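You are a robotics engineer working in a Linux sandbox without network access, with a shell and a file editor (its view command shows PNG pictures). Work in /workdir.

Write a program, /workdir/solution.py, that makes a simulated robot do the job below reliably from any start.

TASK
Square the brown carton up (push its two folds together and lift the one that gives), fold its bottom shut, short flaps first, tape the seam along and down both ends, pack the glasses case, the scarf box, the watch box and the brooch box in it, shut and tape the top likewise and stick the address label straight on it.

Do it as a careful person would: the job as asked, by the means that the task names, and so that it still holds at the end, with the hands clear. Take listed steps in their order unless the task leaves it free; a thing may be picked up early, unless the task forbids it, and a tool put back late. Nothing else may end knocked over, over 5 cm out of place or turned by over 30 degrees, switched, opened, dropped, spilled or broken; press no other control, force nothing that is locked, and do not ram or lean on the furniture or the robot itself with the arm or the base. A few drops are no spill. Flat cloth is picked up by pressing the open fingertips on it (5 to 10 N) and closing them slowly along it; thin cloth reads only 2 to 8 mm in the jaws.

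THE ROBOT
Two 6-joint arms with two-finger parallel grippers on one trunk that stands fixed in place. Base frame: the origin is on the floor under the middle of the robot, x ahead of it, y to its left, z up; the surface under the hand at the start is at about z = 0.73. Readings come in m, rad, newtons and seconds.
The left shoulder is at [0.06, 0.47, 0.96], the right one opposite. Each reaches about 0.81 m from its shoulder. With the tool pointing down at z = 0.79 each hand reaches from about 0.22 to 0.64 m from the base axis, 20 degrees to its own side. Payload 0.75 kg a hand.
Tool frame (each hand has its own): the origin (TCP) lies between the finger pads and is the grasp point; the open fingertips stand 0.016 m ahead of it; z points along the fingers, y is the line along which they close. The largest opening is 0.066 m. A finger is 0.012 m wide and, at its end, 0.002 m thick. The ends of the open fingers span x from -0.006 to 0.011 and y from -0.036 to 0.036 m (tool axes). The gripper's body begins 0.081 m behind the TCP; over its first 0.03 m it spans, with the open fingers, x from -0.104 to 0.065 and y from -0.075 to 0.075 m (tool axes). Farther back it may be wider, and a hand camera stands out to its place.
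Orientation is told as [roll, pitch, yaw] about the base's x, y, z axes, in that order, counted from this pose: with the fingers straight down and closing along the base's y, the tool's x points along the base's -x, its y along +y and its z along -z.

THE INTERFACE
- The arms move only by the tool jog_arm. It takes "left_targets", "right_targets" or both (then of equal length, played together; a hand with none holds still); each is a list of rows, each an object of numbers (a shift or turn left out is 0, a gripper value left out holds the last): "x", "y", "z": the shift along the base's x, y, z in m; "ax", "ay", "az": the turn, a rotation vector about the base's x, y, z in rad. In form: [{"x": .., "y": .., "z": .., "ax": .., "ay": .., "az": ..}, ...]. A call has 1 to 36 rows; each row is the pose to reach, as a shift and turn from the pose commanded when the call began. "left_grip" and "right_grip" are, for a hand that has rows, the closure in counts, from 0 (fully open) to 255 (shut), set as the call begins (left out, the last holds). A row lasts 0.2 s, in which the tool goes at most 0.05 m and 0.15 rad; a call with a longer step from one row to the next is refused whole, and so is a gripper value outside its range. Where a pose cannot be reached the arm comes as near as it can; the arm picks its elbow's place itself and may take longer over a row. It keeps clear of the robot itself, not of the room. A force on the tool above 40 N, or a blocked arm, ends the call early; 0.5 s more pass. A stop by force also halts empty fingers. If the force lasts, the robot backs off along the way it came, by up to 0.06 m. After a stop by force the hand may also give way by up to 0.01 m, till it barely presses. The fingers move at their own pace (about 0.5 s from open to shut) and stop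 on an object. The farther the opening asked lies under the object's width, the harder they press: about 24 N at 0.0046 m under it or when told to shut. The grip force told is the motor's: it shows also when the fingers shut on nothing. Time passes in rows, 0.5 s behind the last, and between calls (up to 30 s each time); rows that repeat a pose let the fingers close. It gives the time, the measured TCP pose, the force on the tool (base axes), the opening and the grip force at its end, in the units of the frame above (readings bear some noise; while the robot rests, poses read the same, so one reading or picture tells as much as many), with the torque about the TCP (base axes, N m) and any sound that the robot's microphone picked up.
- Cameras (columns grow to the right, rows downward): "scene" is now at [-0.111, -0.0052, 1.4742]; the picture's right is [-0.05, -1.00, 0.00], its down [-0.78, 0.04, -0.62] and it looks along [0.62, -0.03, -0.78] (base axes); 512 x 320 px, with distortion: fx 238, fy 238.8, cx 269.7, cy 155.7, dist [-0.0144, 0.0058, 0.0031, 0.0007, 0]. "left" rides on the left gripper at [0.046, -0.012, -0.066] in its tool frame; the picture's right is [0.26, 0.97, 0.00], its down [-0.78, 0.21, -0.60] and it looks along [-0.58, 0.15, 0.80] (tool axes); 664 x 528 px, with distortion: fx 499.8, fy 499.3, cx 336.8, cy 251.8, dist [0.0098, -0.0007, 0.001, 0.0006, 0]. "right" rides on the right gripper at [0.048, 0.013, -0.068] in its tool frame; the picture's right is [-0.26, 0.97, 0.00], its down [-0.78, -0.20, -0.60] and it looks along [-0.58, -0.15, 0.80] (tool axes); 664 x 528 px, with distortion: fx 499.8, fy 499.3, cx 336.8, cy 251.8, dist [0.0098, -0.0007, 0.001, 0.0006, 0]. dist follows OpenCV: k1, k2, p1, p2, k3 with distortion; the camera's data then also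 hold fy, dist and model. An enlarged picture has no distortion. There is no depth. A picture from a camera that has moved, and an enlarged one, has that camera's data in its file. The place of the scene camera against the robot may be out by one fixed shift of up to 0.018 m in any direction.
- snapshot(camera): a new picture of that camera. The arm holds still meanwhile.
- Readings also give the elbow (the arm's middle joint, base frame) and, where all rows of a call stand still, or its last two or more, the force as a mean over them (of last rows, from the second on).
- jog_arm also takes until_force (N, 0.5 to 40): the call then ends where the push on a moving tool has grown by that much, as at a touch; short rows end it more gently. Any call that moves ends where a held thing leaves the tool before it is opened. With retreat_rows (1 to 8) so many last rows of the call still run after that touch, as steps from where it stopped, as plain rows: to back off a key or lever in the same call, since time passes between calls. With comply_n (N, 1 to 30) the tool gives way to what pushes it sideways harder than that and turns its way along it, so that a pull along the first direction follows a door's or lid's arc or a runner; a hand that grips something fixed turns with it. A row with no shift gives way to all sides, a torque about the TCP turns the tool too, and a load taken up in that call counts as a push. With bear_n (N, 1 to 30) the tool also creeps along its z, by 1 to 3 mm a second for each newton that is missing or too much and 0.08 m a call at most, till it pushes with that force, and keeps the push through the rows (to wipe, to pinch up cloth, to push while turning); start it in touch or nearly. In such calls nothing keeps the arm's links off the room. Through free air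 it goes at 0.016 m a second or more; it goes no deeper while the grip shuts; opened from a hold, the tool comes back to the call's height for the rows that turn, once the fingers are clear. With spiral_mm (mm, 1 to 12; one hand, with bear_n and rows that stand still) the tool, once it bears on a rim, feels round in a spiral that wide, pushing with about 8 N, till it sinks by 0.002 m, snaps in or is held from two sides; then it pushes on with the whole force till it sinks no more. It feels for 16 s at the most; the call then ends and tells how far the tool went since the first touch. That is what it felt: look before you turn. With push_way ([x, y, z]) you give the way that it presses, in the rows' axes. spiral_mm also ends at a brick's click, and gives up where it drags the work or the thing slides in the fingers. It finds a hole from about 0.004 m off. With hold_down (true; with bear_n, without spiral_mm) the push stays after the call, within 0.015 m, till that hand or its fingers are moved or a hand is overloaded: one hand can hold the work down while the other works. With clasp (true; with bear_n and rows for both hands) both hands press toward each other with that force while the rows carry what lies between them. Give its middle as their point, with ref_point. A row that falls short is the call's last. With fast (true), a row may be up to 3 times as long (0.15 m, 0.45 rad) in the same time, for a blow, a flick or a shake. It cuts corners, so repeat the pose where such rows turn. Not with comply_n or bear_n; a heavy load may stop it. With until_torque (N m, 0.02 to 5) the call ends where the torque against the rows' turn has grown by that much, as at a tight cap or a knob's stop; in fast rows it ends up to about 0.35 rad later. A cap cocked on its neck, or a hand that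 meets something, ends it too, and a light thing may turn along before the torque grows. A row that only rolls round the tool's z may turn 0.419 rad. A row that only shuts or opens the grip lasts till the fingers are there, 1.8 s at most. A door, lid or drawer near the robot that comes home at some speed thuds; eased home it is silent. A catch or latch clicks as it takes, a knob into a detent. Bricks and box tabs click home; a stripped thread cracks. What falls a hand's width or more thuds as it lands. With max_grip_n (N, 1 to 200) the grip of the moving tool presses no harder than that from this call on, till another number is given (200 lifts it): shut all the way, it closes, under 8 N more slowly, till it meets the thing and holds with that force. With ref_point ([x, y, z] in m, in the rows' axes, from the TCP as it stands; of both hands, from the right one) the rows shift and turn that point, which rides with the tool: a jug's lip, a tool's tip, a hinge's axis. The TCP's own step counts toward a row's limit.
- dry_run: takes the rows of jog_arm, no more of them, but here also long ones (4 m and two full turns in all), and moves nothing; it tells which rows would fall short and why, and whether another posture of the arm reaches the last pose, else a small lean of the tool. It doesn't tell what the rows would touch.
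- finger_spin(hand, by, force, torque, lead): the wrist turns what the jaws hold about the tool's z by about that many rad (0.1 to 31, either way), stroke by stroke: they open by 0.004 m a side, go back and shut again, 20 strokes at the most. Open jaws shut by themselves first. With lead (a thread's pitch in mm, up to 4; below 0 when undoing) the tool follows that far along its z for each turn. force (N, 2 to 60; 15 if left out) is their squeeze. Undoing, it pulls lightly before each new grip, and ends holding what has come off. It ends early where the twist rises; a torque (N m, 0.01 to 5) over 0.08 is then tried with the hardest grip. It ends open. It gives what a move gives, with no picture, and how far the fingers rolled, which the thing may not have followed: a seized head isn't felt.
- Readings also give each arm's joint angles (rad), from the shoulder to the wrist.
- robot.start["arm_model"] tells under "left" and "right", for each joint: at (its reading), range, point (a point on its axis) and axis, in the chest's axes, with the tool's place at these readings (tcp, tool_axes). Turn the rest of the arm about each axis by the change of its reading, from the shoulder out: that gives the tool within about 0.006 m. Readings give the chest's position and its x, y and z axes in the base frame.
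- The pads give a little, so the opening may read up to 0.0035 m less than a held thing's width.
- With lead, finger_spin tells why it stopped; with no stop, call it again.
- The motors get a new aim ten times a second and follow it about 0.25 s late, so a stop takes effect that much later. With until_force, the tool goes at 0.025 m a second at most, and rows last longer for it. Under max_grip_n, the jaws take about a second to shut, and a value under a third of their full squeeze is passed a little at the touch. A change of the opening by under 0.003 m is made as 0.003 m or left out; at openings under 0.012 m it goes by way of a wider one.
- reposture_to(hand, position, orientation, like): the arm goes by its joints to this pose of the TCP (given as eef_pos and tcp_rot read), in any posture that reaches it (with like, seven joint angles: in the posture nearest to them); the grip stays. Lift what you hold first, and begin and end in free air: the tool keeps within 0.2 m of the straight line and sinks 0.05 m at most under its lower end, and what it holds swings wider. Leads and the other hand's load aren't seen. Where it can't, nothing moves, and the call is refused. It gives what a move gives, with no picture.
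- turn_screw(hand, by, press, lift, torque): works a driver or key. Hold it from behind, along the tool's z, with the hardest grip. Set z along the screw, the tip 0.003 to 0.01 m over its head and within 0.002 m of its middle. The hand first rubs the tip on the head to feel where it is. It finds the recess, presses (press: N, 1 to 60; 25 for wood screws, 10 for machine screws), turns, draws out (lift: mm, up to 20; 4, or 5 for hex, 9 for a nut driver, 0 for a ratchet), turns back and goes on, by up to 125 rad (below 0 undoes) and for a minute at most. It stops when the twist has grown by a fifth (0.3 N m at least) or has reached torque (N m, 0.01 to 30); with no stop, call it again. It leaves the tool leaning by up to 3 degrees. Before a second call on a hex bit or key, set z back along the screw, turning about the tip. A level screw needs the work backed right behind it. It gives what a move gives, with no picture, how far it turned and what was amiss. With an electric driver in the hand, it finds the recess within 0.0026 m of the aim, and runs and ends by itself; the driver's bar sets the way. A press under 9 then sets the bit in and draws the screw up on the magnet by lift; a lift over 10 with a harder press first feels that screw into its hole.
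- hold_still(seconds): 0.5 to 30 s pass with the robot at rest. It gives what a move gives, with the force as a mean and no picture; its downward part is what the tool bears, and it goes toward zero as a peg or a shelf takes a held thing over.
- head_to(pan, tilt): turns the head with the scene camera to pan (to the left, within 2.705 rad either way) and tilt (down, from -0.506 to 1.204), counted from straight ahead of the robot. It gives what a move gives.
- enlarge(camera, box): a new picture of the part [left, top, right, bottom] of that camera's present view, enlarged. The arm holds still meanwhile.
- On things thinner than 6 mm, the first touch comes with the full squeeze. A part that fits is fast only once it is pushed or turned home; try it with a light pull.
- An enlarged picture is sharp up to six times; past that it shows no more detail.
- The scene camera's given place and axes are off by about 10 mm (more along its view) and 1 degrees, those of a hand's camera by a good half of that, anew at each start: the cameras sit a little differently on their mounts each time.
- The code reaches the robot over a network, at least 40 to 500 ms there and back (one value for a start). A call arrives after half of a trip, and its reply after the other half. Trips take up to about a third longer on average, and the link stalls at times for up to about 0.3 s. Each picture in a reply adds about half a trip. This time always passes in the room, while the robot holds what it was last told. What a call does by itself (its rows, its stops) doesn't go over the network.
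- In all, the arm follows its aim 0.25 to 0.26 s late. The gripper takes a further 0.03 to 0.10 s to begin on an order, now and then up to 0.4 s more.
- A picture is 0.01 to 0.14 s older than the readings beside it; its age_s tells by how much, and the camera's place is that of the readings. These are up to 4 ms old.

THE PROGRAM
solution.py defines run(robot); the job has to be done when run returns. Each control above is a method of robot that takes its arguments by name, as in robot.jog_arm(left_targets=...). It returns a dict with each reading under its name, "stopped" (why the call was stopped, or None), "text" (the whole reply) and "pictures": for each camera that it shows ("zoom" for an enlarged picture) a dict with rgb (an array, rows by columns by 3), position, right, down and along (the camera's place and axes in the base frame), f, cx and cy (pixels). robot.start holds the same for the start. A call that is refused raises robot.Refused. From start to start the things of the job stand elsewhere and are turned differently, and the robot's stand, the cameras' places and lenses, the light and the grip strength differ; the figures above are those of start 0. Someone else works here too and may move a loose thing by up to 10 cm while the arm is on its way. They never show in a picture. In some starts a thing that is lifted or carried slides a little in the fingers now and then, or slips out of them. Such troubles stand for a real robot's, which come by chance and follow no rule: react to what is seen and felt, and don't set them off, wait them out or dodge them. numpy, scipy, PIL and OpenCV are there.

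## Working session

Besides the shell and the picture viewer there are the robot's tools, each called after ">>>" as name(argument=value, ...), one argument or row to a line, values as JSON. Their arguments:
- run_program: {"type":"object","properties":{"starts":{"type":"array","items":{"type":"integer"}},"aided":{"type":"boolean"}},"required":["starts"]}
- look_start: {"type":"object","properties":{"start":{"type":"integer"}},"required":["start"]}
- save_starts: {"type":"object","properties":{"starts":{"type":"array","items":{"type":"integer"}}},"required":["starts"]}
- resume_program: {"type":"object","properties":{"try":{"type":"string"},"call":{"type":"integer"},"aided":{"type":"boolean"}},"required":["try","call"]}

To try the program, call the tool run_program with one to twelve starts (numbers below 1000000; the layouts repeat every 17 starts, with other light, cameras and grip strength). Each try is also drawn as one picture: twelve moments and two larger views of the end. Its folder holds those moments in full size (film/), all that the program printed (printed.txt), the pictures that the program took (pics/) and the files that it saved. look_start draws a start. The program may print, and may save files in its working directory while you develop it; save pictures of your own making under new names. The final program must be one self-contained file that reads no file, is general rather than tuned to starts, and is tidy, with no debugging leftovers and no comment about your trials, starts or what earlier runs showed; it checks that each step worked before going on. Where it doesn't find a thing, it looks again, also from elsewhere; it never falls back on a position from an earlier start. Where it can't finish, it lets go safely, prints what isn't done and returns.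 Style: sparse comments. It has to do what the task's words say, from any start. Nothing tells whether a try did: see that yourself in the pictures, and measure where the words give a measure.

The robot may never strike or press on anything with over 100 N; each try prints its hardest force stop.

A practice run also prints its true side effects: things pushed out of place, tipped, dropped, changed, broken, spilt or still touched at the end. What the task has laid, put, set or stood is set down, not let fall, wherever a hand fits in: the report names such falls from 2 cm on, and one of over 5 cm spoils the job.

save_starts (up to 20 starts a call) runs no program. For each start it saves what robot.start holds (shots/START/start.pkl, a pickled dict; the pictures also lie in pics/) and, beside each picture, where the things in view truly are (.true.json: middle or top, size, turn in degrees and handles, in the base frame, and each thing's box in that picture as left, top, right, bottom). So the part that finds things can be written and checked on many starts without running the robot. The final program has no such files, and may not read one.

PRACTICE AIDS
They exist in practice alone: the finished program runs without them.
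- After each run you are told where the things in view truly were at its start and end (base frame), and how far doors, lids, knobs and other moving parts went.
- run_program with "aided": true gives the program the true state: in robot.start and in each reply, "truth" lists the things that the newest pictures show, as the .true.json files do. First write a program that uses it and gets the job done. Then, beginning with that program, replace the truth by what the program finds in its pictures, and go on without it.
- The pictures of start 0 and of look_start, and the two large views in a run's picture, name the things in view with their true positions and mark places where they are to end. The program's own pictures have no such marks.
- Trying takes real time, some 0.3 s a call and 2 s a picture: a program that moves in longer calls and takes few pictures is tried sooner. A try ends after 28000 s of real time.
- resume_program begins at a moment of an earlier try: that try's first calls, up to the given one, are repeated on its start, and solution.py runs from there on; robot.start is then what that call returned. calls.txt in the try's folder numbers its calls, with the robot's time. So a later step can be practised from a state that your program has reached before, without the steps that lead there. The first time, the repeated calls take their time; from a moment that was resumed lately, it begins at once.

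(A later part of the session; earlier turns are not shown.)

```bash
cd /workdir && cat src/10_geometry.py src/20_rig.py
```

```text
"""Squares, folds, tapes, packs and labels a carton with two arms."""
import contextlib
import itertools

import cv2
import numpy as np
from scipy.optimize import least_squares
from scipy.spatial.transform import Rotation

HANDS = ("left", "right")
SIDE = {"left": 1, "right": -1}
TABLE = 0.73
FULL = 0.066
X, Y, Z = np.eye(3)
DOWN = np.diag([-1.0, 1.0, -1.0])
rad = np.radians


class Failed(Exception):
    """A step did not work and trying again has not helped."""


def vec(*a):
    return np.array(a[0] if len(a) == 1 else a, float)


def norm(v):
    return float(np.linalg.norm(v))


def unit(v):
    return vec(v) / norm(v)


def wrap(a, period=2 * np.pi):
    return (a + period / 2) % period - period / 2


def heading(a):
    return vec(np.cos(a), np.sin(a), 0)


def bearing(v):
    return float(np.arctan2(v[1], v[0]))


def turn(v):
    return Rotation.from_rotvec(v).as_matrix()


def rotvec(R):
    return Rotation.from_matrix(R).as_rotvec()


def spin(axis, a):
    """Rotation matrices about base axis 0, 1 or 2."""
    a = np.asarray(a, float)
    R = np.zeros(a.shape + (3, 3))
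    i, j = (axis + 1) % 3, (axis + 2) % 3
    R[..., axis, axis] = 1
    R[..., i, i] = R[..., j, j] = np.cos(a)
    R[..., j, i] = np.sin(a)
    R[..., i, j] = -np.sin(a)
    return R


def rx(a):
    return spin(0, a)


def ry(a):
    return spin(1, a)


def rz(a):
    return spin(2, a)


def facing(z, x):
    """Tool axes with the fingers along z and the tool's x as near x as can be."""
    z = unit(z)
    x = unit(x - z * (x @ z))
    return np.c_[x, np.cross(z, x), z]


def slanted(way, degrees):
    """Downward, leaning by so many degrees toward a level way."""
    return unit(way) * np.sin(rad(degrees)) - Z * np.cos(rad(degrees))


def tip_at(point, R):
    return point - 0.016 * R[:, 2], R


def between(a, b, t):
    return a[0] + (b[0] - a[0]) * t, turn(rotvec(b[1] @ a[1].T) * t) @ a[1]


# Arm kinematics

LOWER = vec(-3.0, -1.8, 0.035, -2.92, 0.15, -2.92)
UPPER = vec(3.0, 1.2217, 3.106, 2.92, 2.199, 2.92)
STIFFNESS = vec(62, 220, 200, 20, 40, 15)
SAG = vec(0, 0.035, 0.03, 0.07, 0.035, 0)
FRICTION = vec(2.4, 0, 4.4, 3.3, 4.3, 3) / 1000
LOAD_FRICTION = vec(0, 0.027, 0.0086, 0, 0, 0)
UPPER_ARM = vec(0.0595, 0, 0.3)


def shoulder(hand):
    return vec(0.06, 0.47 * SIDE[hand], 0.96)


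def chain(hand, q):
    """TCP, tool axes, elbow and wrist for one or many sets of joint angles."""
    q, s = np.asarray(q), -SIDE[hand]
    R = rz(s * q[..., 0]) @ ry(q[..., 1])
    elbow = shoulder(hand) + R @ UPPER_ARM
    R = R @ ry(q[..., 2])
    wrist = elbow + 0.3 * R[..., 2]
    R = R @ rz(s * q[..., 3]) @ ry(q[..., 4]) @ rz(s * q[..., 5])
    return wrist + 0.2 * R[..., 2], R, elbow, wrist


def forward(hand, q):
    return chain(hand, q)[:2]


def inverse(hand, p, R):
    """Joint angles for a pose; the arm is stretched toward one that is too far."""
    w = p - 0.2 * R[:, 2] - shoulder(hand)
    link, kink = norm(UPPER_ARM), np.arctan2(UPPER_ARM[0], UPPER_ARM[2])
    bend = np.arccos(np.clip((w @ w - link ** 2 - 0.09) / (0.6 * link), -1, 1))
    lean = np.arctan2(norm(w[:2]), w[2]) - np.arctan2(0.3 * np.sin(bend), link + 0.3 * np.cos(bend))
    M = (rz(bearing(w)) @ ry(lean + bend)).T @ R
    s = -SIDE[hand]
    return vec(s * bearing(w), lean - kink, bend + kink, s * np.arctan2(M[1, 2], M[0, 2]),
               np.arccos(np.clip(M[2, 2], -1, 1)), s * np.arctan2(M[2, 1], -M[2, 0]))


def slack(hand, pose):
    """How far, in rad, the nearest joint is from its end or the arm from being stretched."""
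    q = inverse(hand, *pose)
    return min((q - LOWER).min(), (UPPER - q).min(), (q[2] - 0.33) / 2)


def levers(hand, q, local):
    """How a point on the tool moves with each joint."""
    p, R = forward(hand, q + np.eye(7, 6) * 1e-5)
    points = p + R @ local
    return (points[:6] - points[6]) / 1e-5


def pressing(hand, pose, force, point):
    """The pose to command so that the soft arm, held at this pose, exerts this force at a point."""
    q = inverse(hand, *pose)
    return forward(hand, q + levers(hand, q, pose[1].T @ (point - pose[0])) @ force / STIFFNESS)


# Clearance: the arm is a set of balls, the room a set of upright boxes

HAND_BALLS = vec([(0, s * y, z, r) for s in (-1, 1) for y, z, r in
                  ((0.028, 0.006, 0.012), (0.034, -0.02, 0.018), (0.04, -0.05, 0.026), (0.05, -0.1, 0.03))]
                 + [(0, 0, -0.1, 0.035), (-0.05, 0, -0.1, 0.03), (-0.08, 0, -0.1, 0.028),
                    (0.046, 0, -0.072, 0.024), (0, 0, -0.15, 0.042), (0, 0, -0.2, 0.042)])


def balls(hand, q, load=()):
    p, R, elbow, wrist = chain(hand, np.atleast_2d(q))
    local = np.vstack([HAND_BALLS, *load])
    t = np.linspace(0, 0.85, 6)[:, None]
    centres = np.concatenate([p[:, None] + np.einsum("nij,kj->nki", R, local[:, :3]),
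                              elbow[:, None] + t * (wrist - elbow)[:, None]], 1)
    return centres, np.r_[local[:, 3], np.full(len(t), 0.04)]


def block(centre, yaw, half_x, half_y, top):
    return vec(centre[0], centre[1], yaw, half_x, half_y, top)


def gap_to_blocks(centres, radii, blocks):
    b = vec(blocks)
    d = centres[..., None, :2] - b[:, :2]
    c, s = np.cos(b[:, 2]), np.sin(b[:, 2])
    out = np.stack([abs(d[..., 0] * c + d[..., 1] * s) - b[:, 3], abs(d[..., 1] * c - d[..., 0] * s) - b[:, 4],
                    centres[..., None, 2] - b[:, 5]])
    gap = np.linalg.norm(np.maximum(out, 0), axis=0) + np.minimum(out.max(0), 0)
    return (gap.min(-1) - radii).min(-1)


def hand_points(opening):
    """The hand in finer detail than its balls."""
    fingers = [(x, s * (opening / 2 + 0.001 + min(0.46 * d, 0.026)), 0.016 - d, 0.001) for d in (0, 0.012, 0.025, 0.04, 0.055, 0.065)
               for x in (-0.41 * d, 0.004, 0.009 + 0.2 * d + 0.007 * (d > 0.06)) for s in (-1, 1)]
    body = [(x, y, -0.082, 0.01) for x in (-0.012, 0.012) for y in np.linspace(-0.066, 0.066, 5)]
    return np.vstack([fingers, body, (0.054, 0, -0.085, 0.02), (-0.05, 0, -0.11, 0.025), (-0.085, 0, -0.105, 0.024), HAND_BALLS[-2:]])


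def clearance(hand, pose, blocks, points=hand_points(FULL)):
    centres, radii = balls(hand, inverse(hand, *pose))
    centres = np.vstack([pose[0] + points[:, :3] @ pose[1].T, centres[0, len(HAND_BALLS):]])
    return gap_to_blocks(centres, np.r_[points[:, 3], radii[len(HAND_BALLS):]], blocks)


def gap_between(a, b):
    d = np.linalg.norm(a[0][:, :, None] - b[0][:, None], axis=-1) - a[1][:, None] - b[1]
    return d.min((1, 2))


def joint_line(points, step):
    out = [points[0][None]]
        n = int(abs(b - a).max() / step) + 1
        out.append(a + (b - a) * np.arange(1, n + 1)[:, None] / n)
    return np.vstack(out)


# Cameras

class View:
    """A picture with the place and axes (right, down, along) of its camera."""

    shares, weight = None, 1.0

    def __init__(self, picture):
        self.rgb = np.ascontiguousarray(picture["rgb"], np.uint8)
        self.place = vec(picture["position"])
        u, _, v = np.linalg.svd(np.c_[picture["right"], picture["down"], picture["along"]])
        self.axes = u @ v
        self.focal = vec(picture["f"], picture.get("fy", picture["f"]))
        self.middle = vec(picture["cx"], picture["cy"])
        self.dist = vec(picture.get("dist", np.zeros(5)))

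    def pixel(self, points):
        d = (np.asarray(points, float) - self.place) @ self.axes
        x, y = np.moveaxis(np.clip(d[..., :2] / np.maximum(d[..., 2:], 1e-3), -2, 2), -1, 0)
        k1, k2, p1, p2, k3 = self.dist
        r = x * x + y * y
        g = 1 + k1 * r + k2 * r ** 2 + k3 * r ** 3
        bent = [x * g + 2 * p1 * x * y + p2 * (r + 2 * x * x), y * g + 2 * p2 * x * y + p1 * (r + 2 * y * y)]
        return np.stack(bent, -1) * self.focal + self.middle

    def sees(self, points, margin=2):
        uv = self.pixel(points)
        return ((uv > margin) & (uv < vec(self.rgb.shape[1::-1]) - 1 - margin)).all(-1)

    def sample(self, grid, image=None):
        uv = self.pixel(grid).astype(np.float32)
        return cv2.remap(self.rgb if image is None else image, uv[..., 0], uv[..., 1], cv2.INTER_LINEAR)


def plane(origin, down, right, rows, cols):
    return origin + np.arange(rows)[:, None, None] * down + np.arange(cols)[:, None] * right


# Motion

ROOM = {"table": block((0, 0), 0, 3, 3, TABLE), "platform": block((-0.83, 0), 0, 1, 1, 0.85),
        "mast": block((-1, 0), 0, 1, 0.25, 2),
        "left base": block((0.06, 0.47), 0, 0.06, 0.06, 0.98), "right base": block((0.06, -0.47), 0, 0.06, 0.06, 0.98)}
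PARK = {"left": (vec(0.32, 0.5, 1.02), DOWN), "right": (vec(0.3, -0.64, 1.02), DOWN)}


class Rig:
    """Moves the arms in true coordinates and takes pictures with corrected cameras."""

    def __init__(self, robot):
        self.robot, self.now = robot, robot.start
        self.offset = {h: np.zeros(6) for h in HANDS}
        self.askew = {c: np.zeros(6) for c in HANDS + ("scene",)}
        self.sent = {h: self.reading(h) for h in HANDS}
        self.aim = dict(self.sent)
        self.trim = {h: np.zeros(6) for h in HANDS}
        self.drift = {h: np.zeros(6) for h in HANDS}
        self.weight = {h: (0.0, np.zeros(3)) for h in HANDS}
        self.unsure = set(HANDS)
        self.load = {h: () for h in HANDS}
        self.blocks = dict(ROOM, unseen=block((0, 0), 0, 3, 3, 0.82), back=block((1.66, 0), 0, 1, 3, 0.98))
        self.mount, self.overview, self.table_tint, self.things = {}, None, {}, {}
        self.rise, self.edge = np.zeros(3), 0.2
        for h in HANDS:
            view, (p, R) = View(robot.start["pictures"][h]), self.reading(h)
            self.mount[h] = R.T @ (view.place - p), R.T @ view.axes

    def reading(self, hand):
        return vec(self.now[hand + "_eef_pos"]), Rotation.from_euler("xyz", self.now[hand + "_tcp_rot"]).as_matrix() @ DOWN

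    def joints(self, hand):
        return np.delete(vec(self.now[hand + "_joint angles"]), 2) + self.offset[hand]

    def pose(self, hand):
        p, R = forward(hand, self.joints(hand))
        return p + self.rise, R

    def tip(self, hand):
        p, R = self.pose(hand)
        return p + 0.016 * R[:, 2]

    def width(self, hand):
        return self.now[hand + "_gripper_width"]

    def allowance(self, hand, q):
        """What the joints must be told beyond their aim, for their offsets, sag and friction."""
        lift = levers(hand, q, vec(-0.02, 0, -0.1))[:, 2]
        newtons, point = self.weight[hand]
        return (SAG * lift + newtons * levers(hand, q, point)[:, 2] / STIFFNESS + self.trim[hand] - self.offset[hand]
                + (FRICTION + LOAD_FRICTION * abs(lift)) * self.drift[hand])

    def adopt(self, hand):
        """Takes the read pose as the commanded one."""
        self.sent[hand], self.aim[hand] = self.reading(hand), self.pose(hand)
        self.trim[hand], self.drift[hand] = np.zeros(6), np.zeros(6)

    def follow(self, ways, speed=0.03, swing=0.12, rest=0, grips=None, **options):
        """Leads the hands through equally long lists of poses. Tells why they stopped early, if they did."""
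        def split(starts, ends, length, angle):
            n = 1 + int(max(max(norm(b[0] - a[0]) / length, norm(rotvec(b[1] @ a[1].T)) / angle) for a, b in zip(starts, ends)))
            return [[between(a, b, (i + 1) / n) for a, b in zip(starts, ends)] for i in range(n)]

        def told(hand, pose):
            q = inverse(hand, *pose)
            if slack(hand, pose) < -0.1:
                raise Failed(f"the {hand} hand cannot reach {pose[0].round(2)}")
            self.drift[hand] = np.clip(self.drift[hand] + (q - inverse(hand, *self.aim[hand])) / 0.003, -1, 1)
            self.aim[hand] = pose
            p, R = forward(hand, q + self.allowance(hand, q))
            return p - self.rise, R

        steps = [[self.sent[h] for h in ways]]
        for poses in zip(*ways.values()):
            for step in split([self.aim[h] for h in ways], poses, speed, swing):
                steps += split(steps[-1], [told(h, pose) for h, pose in zip(ways, step)], 0.0495, 0.149)
        rows = dict(zip(ways, map(list, zip(*steps))))
        rows = {h: r[1:] + r[-1:] * rest for h, r in rows.items()}
        for h, opening in (grips or {}).items():
            options[h + "_grip"] = int(round(255 * (1 - np.clip(opening / 0.066, 0, 1))))
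        while any(rows.values()):
            n = min(next((i for i, (_, R) in enumerate(r) if i == 36 or norm(rotvec(R @ self.sent[h][1].T)) > 2.8), len(r))
                    for h, r in rows.items())
            for h, r in rows.items():
                p0, R0 = self.sent[h]
                options[h + "_targets"] = [dict(zip(("x", "y", "z", "ax", "ay", "az"), np.r_[p - p0, rotvec(R @ R0.T)].tolist()))
                                           for p, R in r[:n]]
            self.now = self.robot.jog_arm(**options)
            why = self.now["stopped"] or ("out of reach" if "out of reach" in self.now["text"] else None)
            if why:
                for h in ways:
                    self.adopt(h)
                    self.unsure.add(h)
                if "until_force" not in options:
                    raise Failed(why)
                return why
            for h, r in rows.items():
                self.sent[h], rows[h] = r[n - 1], r[n:]
        return None

    def lead(self, steps, **options):
        return self.follow({h: [step[h] for step in steps] for h in HANDS}, **options)

    def line(self, hand, *poses, grip=None, **options):
        return self.follow({hand: poses}, grips=None if grip is None else {hand: grip}, **options)

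    def shift(self, hand, by, **options):
        return self.line(hand, (self.aim[hand][0] + by, self.aim[hand][1]), **options)

    def grip(self, hand, opening, rest=3, **options):
        self.line(hand, self.aim[hand], grip=opening, rest=rest, **options)
        return self.width(hand)

    def settle(self, *hands, within=0.002):
        """Takes out what is left between the aimed and the reached pose."""
        for _ in range(3):
            off = [h for h in hands if norm(self.aim[h][0] - self.pose(h)[0]) > within
                   or norm(rotvec(self.aim[h][1] @ self.pose(h)[1].T)) > 12 * within]
            if not off:
                return
            for h in off:
                miss = inverse(h, *self.aim[h]) - inverse(h, *self.pose(h))
                self.trim[h] = np.clip(self.trim[h] + miss, -0.05, 0.05)
                self.drift[h] = np.clip(self.drift[h] + miss / 0.003, -1, 1)
            self.follow({h: [self.aim[h]] for h in off}, rest=1)

    def resync(self, hand):
        """After a stop the commanded pose is not known exactly, so it is set anew."""
        told = self.reading(hand)
        try:
            self.now = self.robot.reposture_to(hand=hand, position=told[0].tolist(), orientation=list(self.now[hand + "_tcp_rot"]),
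                                               like=list(self.now[hand + "_joint angles"]))
        except self.robot.Refused:
            return
        self.adopt(hand)
        self.sent[hand] = told
        self.unsure.discard(hand)

    def route(self, hand, goal, beside):
        other = HANDS[1 - HANDS.index(hand)]
        still = balls(other, beside, self.load[other])
        start = inverse(hand, *self.aim[hand])

        def gaps(q):
            moving = balls(hand, q, self.load[hand])
            return np.minimum(gap_to_blocks(*moving, list(self.blocks.values())), gap_between(moving, still))

        ends, rng = gaps(vec(start, goal)) - 0.004, np.random.default_rng(0)
        if gap_between(balls(hand, goal, self.load[hand]), still)[0] < -0.01:
            return None
        up = vec(0, -0.25, 0, 0, 0, 0)
        tries = [[start + up * a, goal + up * b] for a, b in ((0, 0), (0, 1), (1, 0), (1, 1), (2, 1), (1, 2), (2, 2))]
        for spread in np.linspace(0.1, 0.9, 500):
            tries.append([start + (goal - start) * t + up + rng.normal(0, spread, 6) for t in (0.25, 0.75)])
        for vias in tries:
            q = joint_line([start, *[v if norm(v - e) == 0 else np.clip(v, LOWER + 0.12, UPPER - 0.12)
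                                     for v, e in zip(vias, (start, goal))], goal], 0.035)
            need = np.minimum(np.minimum(ends[0] + 0.08 * abs(q - start).max(1), ends[1] + 0.08 * abs(q - goal).max(1)), 0.02)
            if q[:, 2].min() > min(0.33, start[2], goal[2]) - 0.01 and (gaps(q) > need).all():
                return q
        return None

    def travel(self, goals, pace=1.0, grips=None, **options):
        """Brings hands to poses through free air, by their joints."""
        for h in self.unsure & set(goals):
            self.resync(h)
        for order in (list(goals), list(goals)[::-1])[:len(goals)]:
            at, routes = {h: inverse(h, *self.aim[h]) for h in HANDS}, {}
            for h in order:
                at[h] = inverse(h, *goals[h])
                routes[h] = self.route(h, at[h], at[HANDS[1 - HANDS.index(h)]])
                self.trim[h] = np.zeros(6)
            if all(q is not None for q in routes.values()):
                break
        else:
            raise Failed("no free way for the " + " and ".join(goals) + " arm")
        n, timed = 1, {}
        for h, q in routes.items():
            p, R = forward(h, q)
            cost = np.max([np.linalg.norm(np.diff(p, axis=0), axis=1) / 0.04, abs(np.diff(q, axis=0)).max(1) / 0.17,
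                           Rotation.from_matrix(R[1:] @ R[:-1].transpose(0, 2, 1)).magnitude() / 0.13], 0)
            timed[h] = np.r_[0, np.cumsum(cost + 1e-9)] / pace
            n = max(n, int(timed[h][-1]) + 1)
        rows = {h: np.c_[tuple(np.interp(np.linspace(0, t[-1], n + 1)[1:], t, c) for c in routes[h].T)] for h, t in timed.items()}
        together = len(rows) == 1 or gap_between(*[balls(h, rows[h], self.load[h]) for h in HANDS]).min() > 0.02
        for group in [list(rows)] if together else [[h] for h in rows]:
            why = self.follow({h: list(zip(*forward(h, rows[h]))) for h in group}, speed=0.05, swing=0.15, rest=1,
                              grips={h: g for h, g in (grips or {}).items() if h in group}, **options)
            if why:
                return why
        return None

    def go(self, hand, pose, grip=None, **options):
        return self.travel({hand: pose}, grips=None if grip is None else {hand: grip}, **options)

    def park(self, *hands):
        away = {h: PARK[h] for h in hands if norm(self.aim[h][0] - PARK[h][0]) > 0.03}
        if away:
            self.travel(away)

    def withdraw(self, *hands):
        """Eases off, lets go and backs the hands away along their fingers and upward, as far as they easily can."""
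        for h in hands:
            self.resync(h)
            self.load[h], self.weight[h] = (), (0.0, np.zeros(3))
        for h in hands:
            p, R = self.aim[h]
            away = max(((p - R[:, 2] * back + Z * up, R) for back, up in ((0.04, 0.05), (0.07, 0), (0, 0.06), (0.03, 0))),
                       key=lambda pose: min(slack(h, pose), 0.02))
            with contextlib.suppress(Failed):
                self.grip(h, min(self.width(h) + 0.012, FULL), max_grip_n=200)
                self.line(h, away, speed=0.015)
        self.park(*hands)

    def others(self, *names):
        return [b for name, b in self.blocks.items() if name not in names]

    def camera(self, name, given, offset=None, askew=None):
        """Where a camera truly is. Given is its told place and axes or, on a hand, the arm's read joints."""
        e = self.askew[name] if askew is None else askew
        if name == "scene":
            return given[0] + e[:3] + self.rise, turn(e[3:]) @ given[1]
        p, R = forward(name, given + (self.offset[name] if offset is None else offset))
        return p + R @ (self.mount[name][0] + e[:3]) + self.rise, R @ turn(e[3:]) @ self.mount[name][1]

    def corrected(self, name, picture):
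        view = View(picture)
        view.name, view.given = name, (view.place, view.axes)
        if name != "scene":
            R = view.axes @ self.mount[name][1].T
            view.given = inverse(name, view.place - R @ self.mount[name][0], R)
        view.place, view.axes = self.camera(name, view.given)
        return view

    def look(self, name):
        return self.corrected(name, self.robot.snapshot(camera=name)["pictures"][name])

    def zoom(self, point, times):
        """An enlarged picture of the scene camera round a point."""
        if self.overview is None:
            self.overview = self.look("scene")
        size = vec(self.overview.rgb.shape[1::-1])
        half = size / times / 2
        uv = np.clip(self.overview.pixel(point), half, size - 1 - half)
        reply = self.robot.enlarge(camera="scene", box=[int(v) for v in np.r_[uv - half, uv + half]])
        return self.corrected("scene", reply["pictures"]["zoom"])

    def glances(self, point, times, free=()):
        """Ever wider pictures of a place, then with the free hands out of the way, then from these hands."""
        yield self.zoom(point, times)
        yield self.zoom(point, times * 0.65)
        if free:
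            self.park(*free)
            yield self.zoom(point, times * 0.8)
            yield self.zoom(point, 1.8)
        for hand in free:
            view = self.peer(hand, point, [point + vec(dx, SIDE[hand] * dy, up) for dx, dy, up in
                                           ((0, 0.15, 0.33), (-0.1, 0.25, 0.3), (-0.15, 0, 0.3))])
            self.park(hand)
            if view:
                yield view

    def search(self, what, spot, point, times, free=()):
        for view in self.glances(point, times, free):
            found = spot(view)
            if found:
                return found
        raise Failed(f"the {what} is not seen as it should be")

    def peer(self, hand, target, places):
        """A picture of a point from the first of these camera places that the hand can take."""
        for place in places:
            poses = [(place - R @ self.mount[hand][0], R) for R in (facing(target - place, heading(a) + 0.01 * Z) @ self.mount[hand][1].T
                                                                    for a in np.linspace(0, 2 * np.pi, 24, endpoint=False))]
            poses.sort(key=lambda pose: abs(inverse(hand, *pose)[5]) * 0.05 - min(slack(hand, pose), 0.25))
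            for pose in poses[:12]:
                if slack(hand, pose) > 0.05 and gap_to_blocks(*balls(hand, inverse(hand, *pose)), list(self.blocks.values()))[0] > 0.02:
                    self.go(hand, pose)
                    return self.look(hand)
        return None
```

```bash
cd /workdir && cat src/30_calibration.py src/40_seeing.py
```

```text
# Calibration: joint offsets and camera mounts from what all three cameras see of the table

SURVEY = {"left": vec((0.11, -0.28, 2.42, 1.01, 1.16, -0.3), (1.33, 0.92, 0.89, -1.2, 1.72, -1.37),
                      (1.33, -0.1, 2.16, -1.02, 1.24, -0.49), (1.03, 0.3, 1.93, -1.6, 0.4, -0.43),
                      (0.45, 0.44, 1.44, 0.97, 0.75, 2.37), (1.12, 0.69, 0.96, 0.1, 1.03, 1.13)),
          "right": vec((0.27, 0.72, 1.27, 1.14, 1.66, 0.23), (0.22, -0.51, 2.61, 1.64, 0.7, 0.59),
                       (-0.1, 0.04, 1.79, 0.41, 1.62, -0.64), (0.82, 0.27, 1.62, -0.2, 0.86, -1.31),
                       (1.17, 0.93, 0.92, -1.23, 1.67, -1.93), (1.38, 0.33, 1.81, -1.51, 0.72, -2.12))}


def survey(rig, shift):
    rig.now = rig.robot.head_to(pan=-0.15, tilt=0.87)
    rig.park(*HANDS)
    views = [rig.zoom(vec(0.48, y, TABLE), 3.3) for y in (0.12, -0.33)]
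    for hand in HANDS:
        for q in SURVEY[hand]:
            rig.go(hand, forward(hand, q - shift * vec(0, 1, 0, 0, 0, 0)), grip=FULL)
            views.append(rig.look(hand))
        rig.park(hand)
    return views


def landmarks(view):
    """Spots of a picture, found in its view from above: their rays in camera axes, places and descriptors."""
    grid = plane(vec(0.8, 0.45, 0.745), -X * 0.001, -Y * 0.001, 600, 1100)
    grey = view.sample(grid, cv2.cvtColor(view.rgb, cv2.COLOR_RGB2GRAY))
    usable = view.sees(grid, 6) & (np.linalg.norm(grid - view.place, axis=-1) < view.focal[0] * 0.0016)
    grey = np.clip(grey * (150 / max(np.median(grey[usable]), 20)), 0, 255).astype(np.uint8)
    usable = cv2.erode(usable.astype(np.uint8), np.ones((11, 11), np.uint8))
    sift = cv2.SIFT_create(900, contrastThreshold=0.008)
    spots = {k.pt: k for k in sift.detect(grey, usable) if k.size < 22}
    for k in spots.values():
        k.angle = 0
    spots, looks = sift.compute(grey, list(spots.values()))
    if not spots:
        return np.zeros((0, 3)), np.zeros((0, 3)), np.zeros((0, 128))
    uv = vec([k.pt for k in spots]) - 0.25
    places = grid[0, 0] - 0.001 * (uv[:, 1:] * X + uv[:, :1] * Y)
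    rays = (places - view.place) @ view.axes
    return rays / np.linalg.norm(rays, axis=1)[:, None], places, np.sqrt(looks / looks.sum(1)[:, None])


def match_views(views):
    """Pairs of rays that may show the same spot, as view numbers and rays."""
    found = [landmarks(v) for v in views]
    pairs = []
    for i, (rays_a, places_a, looks_a) in enumerate(found):
        for j, (rays_b, places_b, looks_b) in enumerate(found[:i]):
            if min(len(rays_a), len(rays_b)) < 3 or views[i].name == views[j].name == "scene":
                continue
            d = np.sqrt(np.maximum(2 - 2 * looks_a @ looks_b.T, 0))
            d[np.linalg.norm(places_a[:, None, :2] - places_b[:, :2], axis=-1) > 0.09] = 0.7
            best, two = d.argmin(1), np.partition(d, 1, axis=1)
            for a in np.flatnonzero((two[:, 0] < 0.75 * two[:, 1]) & (two[:, 0] < 0.42) & (d.argmin(0)[best] == np.arange(len(best)))):
                pairs.append(((i, a), (j, best[a])))
    return found, pairs


def calibrate(rig, views):
    """Fits the offsets. Gives the places of the spots that agree."""
    found, pairs = match_views(views)
    spread = np.r_[[0.015, 0.012, 0.012, 0.04, 0.03, 0.06] * 2, ([0.005] * 3 + [0.01] * 3) * 2, [0.015] * 3, [0.02] * 3]

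    def unpack(x):
        x = (x * spread).reshape(5, 6)
        return dict(zip(HANDS, x[:2])), dict(zip(HANDS + ("scene",), x[2:]))

    def misses(x, track, view, ray):
        offset, askew = unpack(x)
        cameras = [rig.camera(v.name, v.given, offset.get(v.name), askew[v.name]) for v in views]
        origin = vec([c[0] for c in cameras])[view]
        way = np.einsum("nij,nj->ni", vec([c[1] for c in cameras])[view], ray)
        across = np.eye(3) - way[:, :, None] * way[:, None]
        lhs, rhs = np.tile(np.diag([0, 0, 1e-4]), (track.max() + 1, 1, 1)), np.tile(1e-4 * 0.75 * Z, (track.max() + 1, 1))
        np.add.at(lhs, track, across)
        np.add.at(rhs, track, np.einsum("nij,nj->ni", across, origin))
        points = np.linalg.solve(lhs, rhs[..., None])[track, :, 0]
        return np.einsum("nij,nj->ni", across, points - origin), points

    def listed(tracks):
        rows = [(t, i, found[i][0][a]) for t, spots in enumerate(tracks) for i, a in spots]
        return [np.array(column) for column in zip(*rows)]

    def agreeing(tracks, x, limit, band):
        data = listed(tracks)
        miss, points = misses(x, *data)
        bad = set(data[0][(np.linalg.norm(miss, axis=1) > limit) | (abs(points[:, 2] - 0.775) > band)])
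        return [t for k, t in enumerate(tracks) if k not in bad]

    def fit(tracks, x, scale):
        data = listed(tracks)

        def residuals(x):
            miss = misses(x, *data)[0] / scale
            size = (miss ** 2).sum(1, keepdims=True) + 1e-12
            return np.r_[(miss * np.sqrt(np.log1p(size) / size)).ravel() * 0.5, x]
        return least_squares(residuals, x, max_nfev=12).x

    x = np.zeros(len(spread))
    for limit, band, scale in ((0.02, 0.12, 0.004), (0.006, 0.08, 0.0015), (0.002, 0.07, 0.0007)):
        kept = agreeing(pairs, x, limit, band) if pairs else []
        if len(kept) < 60:
            return None
        x = fit(kept, x, scale)
    group = {}
    for a, b in agreeing(pairs, x, 0.001, 0.065):
        joined = group.get(a, {a}) | group.get(b, {b})
        group.update(dict.fromkeys(joined, joined))
    tracks = agreeing([sorted(t) for t in {frozenset(t) for t in group.values()}], x, 0.003, 0.065)
    x = fit(tracks, x, 0.0006)
    rig.offset, rig.askew = unpack(x)
    realign(rig, views)
    return misses(x, *listed(tracks))[1]


def realign(rig, views):
    for h in HANDS:
        rig.aim[h] = rig.pose(h)
    for view in views + [rig.overview]:
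        view.place, view.axes = rig.camera(view.name, view.given)


def level(rig, views, spots, tops):
    """Raises the frame so that the spots on these blocks' tops are as high as they should be."""
    errors = []
    for top in tops:
        local = (spots - vec(top[0], top[1], top[5])) @ rz(top[2])
        errors += list(local[(abs(local) < (top[3], top[4], 0.012)).all(1), 2])
    if len(errors) > 20:
        rig.rise = -Z * np.median(errors)
        realign(rig, views)


# Seeing: a thing is a set of convex parts, and it is where their outline covers most of its colour

# log(red / green) and log(blue / green), counted from those of the table
TINTS = {"table": (0, 0), "carton": (0.1, -0.12), "tape": (0.31, -0.68), "red": (0.9, 0.1), "white": (-0.13, 0.21),
         "glasses case": (-0.86, 0.18), "scarf box": (0.02, -0.69), "watch box": (-0.36, 0.61), "brooch box": (0.19, 0.28)}


def tint(rgb):
    r, g, b = np.moveaxis(np.log(rgb.astype(np.float32) + 4), -1, 0)
    return np.stack([r - g, b - g, np.maximum(np.maximum(r, g), b)], -1)


def table_tint(views):
    """The table is the palest of the large warm areas."""
    grid = plane(vec(0.3, -0.6, TABLE), X * 0.006, Y * 0.006, 65, 170)
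    t = np.vstack([tint(v.sample(grid)[v.sees(grid)]) for v in views])
    t = t[(abs(t[:, 0] - 0.18) < 0.2) & (abs(t[:, 0] - t[:, 1] - 0.5) < 0.3) & (t[:, 2] > 4.3)]
    warmth = t[:, 0] - t[:, 1]
    mode = np.percentile(warmth, 25)
    for _ in range(6):
        near = abs(warmth - mode) < 0.07
        mode = np.median(warmth[near])
    return np.median(t[near], 0)


def evidence(rig, view, colours, against=None):
    """For each pixel: 1 for these colours, -1 for those against them and 0 for the rest, the robot and the floor."""
    if view.shares is None:
        t = tint(cv2.GaussianBlur(view.rgb, (0, 0), 0.7)) - rig.table_tint[view.name]
        d = np.linalg.norm(t[:, :, None, :2] - vec(list(TINTS.values())).astype(np.float32), axis=-1)
        shares = np.exp((d.min(-1, keepdims=True) - d) / 0.04)
        shares /= shares.sum(-1, keepdims=True)
        grey = (d[..., list(TINTS).index("white")] < 0.25) & (t[..., 2] < -0.6)
        dark = cv2.dilate((grey | (t[..., 2] < -1.5)).astype(np.uint8), np.ones((3, 3), np.uint8))
        view.shares = dict(zip(TINTS, np.moveaxis(shares * (1 - dark[..., None]), -1, 0)))
    against = [c for c in TINTS if c not in colours] if against is None else against
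    found = sum(view.shares[c] for c in colours) - sum(view.shares[c] for c in against)
    if "carton" in colours:
        x = np.linspace(rig.edge + 0.002, rig.edge - 0.15, 2)
        found[outline(view, [vec([(a, b, TABLE) for a in x for b in (-0.7, 0.4)])]) > 0] = 0
    return found.astype(np.float32)


def outline(view, parts):
    mask = np.zeros(view.rgb.shape[:2], np.uint8)
    uv = np.round(view.pixel(np.vstack(parts)) * 16).astype(np.int32)
    for points in np.split(uv, np.cumsum([len(p) for p in parts])[:-1]):
        cv2.fillConvexPoly(mask, cv2.convexHull(points), 1, shift=4)
    return mask


def fit(layers, start, spread, rounds=18, stay=0.0):
    """Layers are (view, evidence, shape). Gives the shapes' parameters that cover most evidence."""
    def worth(x):
        parts = {shape: shape(x) for _, _, shape in layers}
        total = 0.0
        for view, found, shape in layers:
            total += cv2.sumElems(cv2.copyTo(found, outline(view, parts[shape])))[0] * view.weight
        return total - stay * (((x - start) / spread) ** 2).sum()

    start, spread, rng = vec(start), vec(spread), np.random.default_rng(0)
    mean, scatter = start, np.eye(len(start))
    weights = np.log(12.5 / np.arange(1, 13)) / np.log(12.5 / np.arange(1, 13)).sum()
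    for _ in range(rounds):
        steps = rng.standard_normal((20 + len(start), len(start))) @ np.linalg.cholesky(scatter).T
        steps = np.vstack([steps, -steps])
        best = steps[np.argsort([-worth(mean + s * spread) for s in steps])[:12]]
        mean, scatter = mean + weights @ best * spread, 0.35 * scatter + 0.65 * (best.T * weights) @ best
    return mean


def likeness(view, found, parts):
    """How well an outline and the evidence agree, from 0 to 1, and which share of the outline is in view."""
    inside = outline(view, parts)
    reach = 2 * int(np.sqrt(inside.sum()) * 0.08 + 2) + 1
    ring = cv2.dilate(inside, np.ones((reach, reach), np.uint8)) > inside
    hit, miss, spill = found[inside > 0].clip(0).sum(), -found[inside > 0].clip(None, 0).sum(), found[ring].clip(0).sum()
    return hit / (hit + miss + spill + 1), (hit + miss) / (inside.sum() + 1) * view.sees(np.vstack(parts), 0).mean()


def patches(view, found, height, least):
    """The middles, at this height, of the patches of a colour that are at least so many square metres large."""
    mask = cv2.morphologyEx((found > 0.3).astype(np.uint8), cv2.MORPH_OPEN, np.ones((3, 3), np.uint8))
    _, _, stats, middles = cv2.connectedComponentsWithStats(mask)
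    out = []
    for area, uv in sorted(zip(stats[1:, 4], middles[1:].tolist()), reverse=True):
        ray = view.axes @ np.r_[(uv - view.middle) / view.focal, 1]
        depth = (height - view.place[2]) / ray[2]
        if depth > 0 and area * (depth / view.focal[0]) ** 2 > least:
            out.append(view.place + ray * depth)
    return out


def prism(corners, *offsets):
    return np.vstack([vec(corners) + o for o in offsets])


def slab(middle, yaw, length, width, low, high):
    corners = [middle[:2] + (heading(yaw) * a * length + heading(yaw + np.pi / 2) * b * width)[:2] / 2 for a in (-1, 1) for b in (-1, 1)]
    return prism(np.c_[corners, np.zeros(4)], Z * low, Z * high)


def table_edge(rig, view):
    """How near the table comes, as far as it is seen."""
    grid = plane(vec(0.15, -0.55, TABLE), X * 0.002, Y * 0.01, 130, 100)
    bright = tint(view.rgb)[..., 2] - rig.table_tint[view.name][2] > -0.45
    bare = view.sample(grid, evidence(rig, view, ["table"]) * bright) > 0.3
    share = (bare & view.sees(grid)).sum(1) / np.maximum(view.sees(grid).sum(1), 1)
    return 0.15 + 0.002 * np.argmax(share > 0.3)
```

```bash
cd /workdir && cat src/45_things.py
```

```text
# The things of the job

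LONG, SHORT, WALL, FLAP, BOARD = 0.24, 0.17, 0.101, 0.085, 0.0035
SIZES = {"glasses case": (0.145, 0.05, 0.036), "scarf box": (0.125, 0.052, 0.03),
         "watch box": (0.066, 0.054, 0.04), "brooch box": (0.05, 0.05, 0.028), "address label": (0.114, 0.076, 0.075)}
ITEMS = list(SIZES)[:4]
CARTON = "carton", "flaps"
FLAT, SQUARE = rad(2), rad(90)
CORNERS = vec([(a, b, c) for a in (-1, 1) for b in (-1, 1) for c in (-1, 1)])
RING = vec([heading(a) for a in np.arange(24) * np.pi / 12])


def rounded(half, radius):
    return np.vstack([CORNERS * (half - radius * cut) for cut in (*(1 - np.eye(3)), *(0.3 + 0.7 * np.eye(3)))])


class Sleeve:
    """The carton lying on its front wall: that wall's middle, the bearing of its left fold and how far it is opened."""

    name = "carton"

    def __init__(self, middle, yaw, angle):
        self.middle, self.yaw, self.angle = vec(middle[0], middle[1], TABLE), yaw, angle
        self.left, self.axis = heading(yaw), heading(yaw - np.pi / 2)
        self.rise = SHORT * (Z * np.sin(angle) - self.left * np.cos(angle))
        self.centre = self.middle + self.rise / 2 + Z * BOARD

    def parts(self):
        low = [self.middle + self.left * s * (LONG / 2 + BOARD * np.sin(self.angle)) for s in (-1, 1)]
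        return [prism(low + [p + self.rise + Z * 2 * BOARD for p in low], *[self.axis * s * (WALL / 2 + FLAP) for s in (-1, 1)])]

    def blocks(self):
        half = (LONG + abs(self.rise @ self.left)) / 2 + BOARD
        return dict.fromkeys(CARTON, block(self.centre, self.yaw, half, WALL / 2 + FLAP, TABLE + self.rise[2] + 2 * BOARD))

    def skin(self):
        """Points on its end walls and along its upper ridge."""
        return vec([self.middle + self.left * a * LONG / 2 + self.rise * t + self.axis * s * (WALL / 2 + FLAP) + Z * BOARD
                    for s in np.linspace(-1, 1, 10) for a, t in [(a, t) for a in (-1, 1) for t in (0, 0.2, 0.4, 0.7, 1)] + [(0, 0), (0, 1)]])


class Box:
    """The carton standing with an end up: middle, bearing of its long side and height of its rim.

    Its flaps, ahead, left, behind and right, are bent inward by so many degrees."""

    name = "carton"

    def __init__(self, middle, yaw, rim, flaps=(0, 0, 0, 0)):
        self.middle, self.yaw, self.rim, self.flaps = vec(middle[0], middle[1], 0), yaw, rim, vec(flaps)
        self.along, self.across = heading(yaw), heading(yaw + np.pi / 2)

    def at(self, along, across, up=0.0):
        return self.middle + self.along * along + self.across * across + Z * (self.rim + up)

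    def near_yaw(self, yaw):
        halves = int(round((yaw - self.yaw) / np.pi))
        return Box(self.middle, self.yaw + halves * np.pi, self.rim, np.roll(self.flaps, 2 * halves))

    def bent(self, short, long):
        return Box(self.middle, self.yaw, self.rim, (short, long, short, long))

    def parts(self):
        parts = [slab(self.middle, self.yaw, LONG + 2 * BOARD, SHORT + 2 * BOARD, TABLE, self.rim)]
        for k, a in enumerate(rad(self.flaps)):
            out, side = heading(self.yaw + k * np.pi / 2), heading(self.yaw + (k + 1) * np.pi / 2)
            depth, width = ((LONG, SHORT), (SHORT, LONG))[k % 2]
            hinge = self.at(0, 0, 0.004 * (k % 2 - 1)) + out * depth / 2
            edge = prism([hinge + side * s * (width / 2 - 0.002) for s in (-1, 1)], 0, BOARD * (out * np.cos(a) + Z * np.sin(a)))
            parts.append(prism(edge, 0, FLAP * (Z * np.cos(a) - out * np.sin(a))))
        return parts

    def blocks(self):
        a = rad(self.flaps)
        tops, out = FLAP * np.cos(np.clip(a, -1, np.pi / 2)) + 0.005, FLAP * np.sin(np.clip(-a, 0, 1)) + 0.005
        return {"carton": block(self.middle, self.yaw, LONG / 2 + out[::2].max(), SHORT / 2 + 0.005, self.rim + tops.max()),
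                "flaps": block(self.middle, self.yaw, LONG / 2 + 0.005, SHORT / 2 + out[1::2].max(), self.rim + tops[1::2].max())}


class Item:
    """A thing that lies on the table with its long side along yaw; for the label, on its feeder."""

    def __init__(self, name, middle, yaw):
        self.name, self.middle, self.yaw = name, vec(middle[0], middle[1], TABLE), yaw
        self.length, self.width, self.height = SIZES[name]

    def parts(self, grow=0.0):
        half = vec(self.length, self.width, self.height * (self.name in ITEMS)) / 2 + grow
        points = rounded(half, 0.012) if self.name == "glasses case" else CORNERS * half
        return [self.middle + Z * (self.height - half[2] + grow) + points @ rz(self.yaw).T]

    def block(self):
        return block(self.middle, self.yaw, self.length / 2, self.width / 2, TABLE + self.height)

    def blocks(self):
        if self.name in ITEMS:
            return {self.name: self.block()}
        return {self.name: self.block(), "feeder": block(self.middle + heading(self.yaw) * 0.026, self.yaw, 0.06, 0.06, TABLE + self.height)}


# The tape gun's axes: u from handle to roller, v toward the roll, w along the roller; its origin is in the roller.

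ROLLER = 0.0125
GUN_ROLL = prism(vec(-0.108, 0.058, 0) + 0.051 * RING, Z * 0.0245, -Z * 0.0245)
GUN_HUB = vec(-0.108, 0.058, 0.024) + 0.0365 * RING
GUN_HANDLE = vec(-0.233, 0.034, 0) + rounded(vec(0.064, 0.011, 0.016), 0.004)


class Gun:
    """The tape gun lying on its side."""

    name = "tape gun"

    def __init__(self, origin, yaw):
        self.origin, self.yaw = vec(origin[0], origin[1], TABLE + 0.029), yaw
        self.middle = self.origin + rz(yaw) @ vec(-0.17, 0.045, 0)

    def parts(self, *which):
        return [self.origin + p @ rz(self.yaw).T for p in which or (GUN_ROLL, GUN_HANDLE)]

    def blocks(self):
        return {name: block(self.origin + rz(self.yaw) @ vec(u, v, 0), self.yaw + a, du, dv, TABLE + top) for name, u, v, a, du, dv, top in
                (("roll", -0.108, 0.058, 0, 0.051, 0.036, 0.058), ("roll's sides", -0.108, 0.058, 0, 0.036, 0.051, 0.058),
                 ("nose", -0.03, 0.022, -0.5, 0.05, 0.022, 0.058), ("handle", -0.233, 0.034, 0, 0.064, 0.012, 0.046))}


def carton_evidence(rig, view):
    return evidence(rig, view, ["carton"], ["table", "white"])


def spot_sleeve(rig, view, angles):
    def shape(x):
        return Sleeve(x, x[2], max(x[3], FLAT) if angle > FLAT else FLAT).parts()

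    found = carton_evidence(rig, view)
    for angle in angles:
        for p in patches(view, found, TABLE + SHORT / 2 * np.sin(angle), 0.015)[:1]:
            x = fit([(view, found, shape)], (p[0], p[1] + SHORT / 2 * np.cos(angle), np.pi / 2, angle), (0.02, 0.02, 0.25, 0.25), 26)
            if min(likeness(view, found, shape(x)) - vec(0.955, 0.35)) > 0:
                return Sleeve(x, x[2], max(x[3], FLAT) if angle > FLAT else FLAT)
    return None


def spot_box(rig, views, guess, free):
    """Fits the carton's place and the free flaps, first near the guess and then farther off."""
    def build(x):
        flaps = guess.flaps.copy()
        flaps[free] = x[3:]
        return Box(x, x[2], guess.rim, flaps)

    def shape(x):
        return build(x).parts()

    layers = [(view, carton_evidence(rig, view), shape) for view in views]
    x = np.r_[guess.middle[:2], guess.yaw, guess.flaps[free]]
    for reach in (0.008, 0.03, 0.008):
        x = fit(layers, x, np.r_[reach, reach, reach * 6, np.full(len(free), 8)], 18 + 2 * len(free), stay=8)
        if min(likeness(*layers[0][:2], shape(x)) - vec(0.955, 0.3)) > 0:
            return build(x)
    return None


def item_evidence(rig, view, name):
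    if name in ITEMS:
        return evidence(rig, view, [name], ["table", "carton", "white"])
    white = (evidence(rig, view, ["white"]) > 0) & (tint(view.rgb)[..., 2] > rig.table_tint[view.name][2] - 0.25)
    return cv2.morphologyEx(white.astype(np.float32), cv2.MORPH_CLOSE, np.ones((7, 7), np.uint8)) * 2 - 1


def fit_item(layers, guess, reach=0.005):
    def shape(x):
        return Item(guess.name, x, x[2]).parts(x[3])

    x = fit([(view, found, shape) for view, found in layers], (*guess.middle[:2], guess.yaw, 0), (reach, reach, 0.12, 0.001))
    return Item(guess.name, x, wrap(x[2], np.pi)), likeness(*layers[0], shape(x)), abs(x[3])


def spot_item(rig, view, name):
    found, (length, width, height) = item_evidence(rig, view, name), SIZES[name]
    best, score = None, 0.8
    for p in patches(view, found, TABLE + height * (0.7 if name in ITEMS else 1), length * width * 0.3)[:6]:
        guess = max((Item(name, p, a) for a in np.arange(-8, 8) * np.pi / 16), key=lambda i: (found * outline(view, i.parts())).sum())
        item, (alike, seen), misfit = fit_item([(view, found)], guess)
        middle = outline(view, [slab(item.middle, item.yaw, 0.02, 0.02, TABLE + height, TABLE + height)]) > 0
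        solid = name != "glasses case" or (middle.any() and found[middle].mean() > 0.7)
        if solid and seen > 0.6 and misfit < 0.003 and alike - 20 * misfit > score:
            best, score = item, alike - 20 * misfit
    return best


def gun_layers(rig, view, place):
    return [(view, evidence(rig, view, ["red", "tape"]), lambda x: place(x, GUN_ROLL, GUN_HANDLE)),
            (view, evidence(rig, view, ["red"]), lambda x: place(x, GUN_HUB, GUN_HANDLE))]


def spot_gun(rig, view, guess=None):
    def build(x):
        return Gun(x[:2] + (rz(x[2]) @ vec(0.17, -0.045, 0))[:2], x[2])

    layers = gun_layers(rig, view, lambda x, *which: build(x).parts(*which))
    if guess:
        starts = [(*guess.middle[:2], guess.yaw)]
    else:
        reds = patches(view, layers[1][1], TABLE + 0.045, 0.001)[:4]
        starts = [(*(a + b)[:2] / 2, bearing(a - b) - 0.19) for a in reds for b in reds if 0.08 < norm(a - b) < 0.17]
    for start in starts:
        x = fit(layers, start, (0.006, 0.006, 0.06))
        if min(min(likeness(v, found, shape(x)) - vec(0.8, 0.3)) for v, found, shape in layers) > 0:
            return build(x)
    return None


def spot_clutter(rig, view, known):
    """Blocks round whatever else is on the table: low things, and the upright leaflets at the back."""
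    rest = 1 - cv2.dilate(outline(view, known), np.ones((7, 7), np.uint8))
    bare = evidence(rig, view, ["table", "carton"]) > 0.2
    grid = plane(vec(rig.edge + 0.02, -0.56, TABLE + 0.008), X * 0.004, Y * 0.004, int((0.95 - rig.edge) / 0.004), 280)
    taken = (view.sample(grid, (rest * ~bare).astype(np.uint8)) > 0) & view.sees(grid)
    taken = cv2.morphologyEx(taken.astype(np.uint8), cv2.MORPH_OPEN, np.ones((3, 3), np.uint8))
    blocks = {}
    for k, contour in enumerate(cv2.findContours(taken, cv2.RETR_EXTERNAL, cv2.CHAIN_APPROX_SIMPLE)[0]):
        (col, row), (width, depth), angle = cv2.minAreaRect(contour)
        tall = contour[:, 0, 1].max() == len(taken) - 1
        if width * depth > 60:
            blocks[f"clutter {k}"] = block(grid[0, 0] + 0.004 * vec(row, col, 0), -rad(angle), depth * 0.002, width * 0.002,
                                           TABLE + (0.26 if tall else 0.028))
    return blocks


def keep(rig, thing):
    rig.blocks.update(thing.blocks())
    rig.things[thing.name] = thing
    return thing


def find_sleeve(rig, point, angles, free=()):
    return keep(rig, rig.search("carton", lambda view: spot_sleeve(rig, view, angles), point, 2.6, free))


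def find_box(rig, guess, flaps=(), free=()):
    return keep(rig, rig.search("carton", lambda view: spot_box(rig, [view], guess, list(flaps)), guess.at(0, 0, -0.03), 2.4, free))


def find_item(rig, name, point=vec(0.43, 0.13, TABLE), free=()):
    rough = rig.search(name, lambda view: spot_item(rig, view, name), point, 3, free)
    return keep(rig, spot_item(rig, rig.zoom(rough.middle + Z * rough.height, 6), name) or rough)


def find_gun(rig, point=vec(0.45, -0.55, TABLE), free=()):
    return keep(rig, rig.search("tape gun", lambda view: spot_gun(rig, view), point, 3.2, free))


def review_items(rig):
    """Brings the places of the items that still lie on the table up to date, as far as they are in view."""
    view = rig.zoom(vec(0.45, 0.1, TABLE), 2.8)
    for name in set(ITEMS) & set(rig.things):
        keep(rig, spot_item(rig, view, name) or rig.things[name])


def apart(a, b):
    """How far a thing's outline has moved."""
    return norm(a.middle - b.middle) + 0.08 * abs(wrap(a.yaw - b.yaw, np.pi))


def approach(thing, hover, find, within=0.006):
    """Brings the hands over a thing and looks again, until it is still where they are."""
    for _ in range(4):
        hover(thing)
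        before, thing = thing, find(thing)
        if apart(before, thing) < within:
            return thing
    raise Failed("the thing does not stay where it is seen")


def take_stock(rig):
    """Calibrates the arms and cameras, and finds everything on the table."""
    views, spots = [], None
    for shift in (0, 0.12):
        views += survey(rig, shift)
        spots = calibrate(rig, views)
        if spots is not None:
            break
    else:
        raise Failed("the cameras do not agree on what they see")
    rig.table_tint = {name: table_tint([v for v in views if v.name == name]) for name in rig.askew}
    view = rig.zoom(vec(0.45, -0.02, TABLE), 1.7)
    rig.edge = table_edge(rig, view)
    sleeve = find_sleeve(rig, vec(0.43, -0.22, TABLE), (FLAT, SQUARE), HANDS)
    things = [rig.search(name, lambda v: spot_item(rig, v, name), vec(0.45, 0.13, TABLE), 2.8, HANDS) for name in SIZES]
    logo = block(sleeve.middle - sleeve.left * SHORT, sleeve.yaw, 0.075, 0.03, TABLE + 0.0135)
    level(rig, views + [view], spots, [logo] + [t.block() for t in things])
    things = [keep(rig, t) for t in things] + [find_sleeve(rig, sleeve.centre, (FLAT, SQUARE), HANDS), find_gun(rig, free=HANDS)]
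    feeder = rig.blocks["feeder"]
    known = [p for t in things for p in t.parts()] + [slab(feeder, feeder[2], 0.125, 0.125, TABLE, feeder[5])]
    rig.blocks.update(spot_clutter(rig, view, known))
    del rig.blocks["unseen"], rig.blocks["back"]
```

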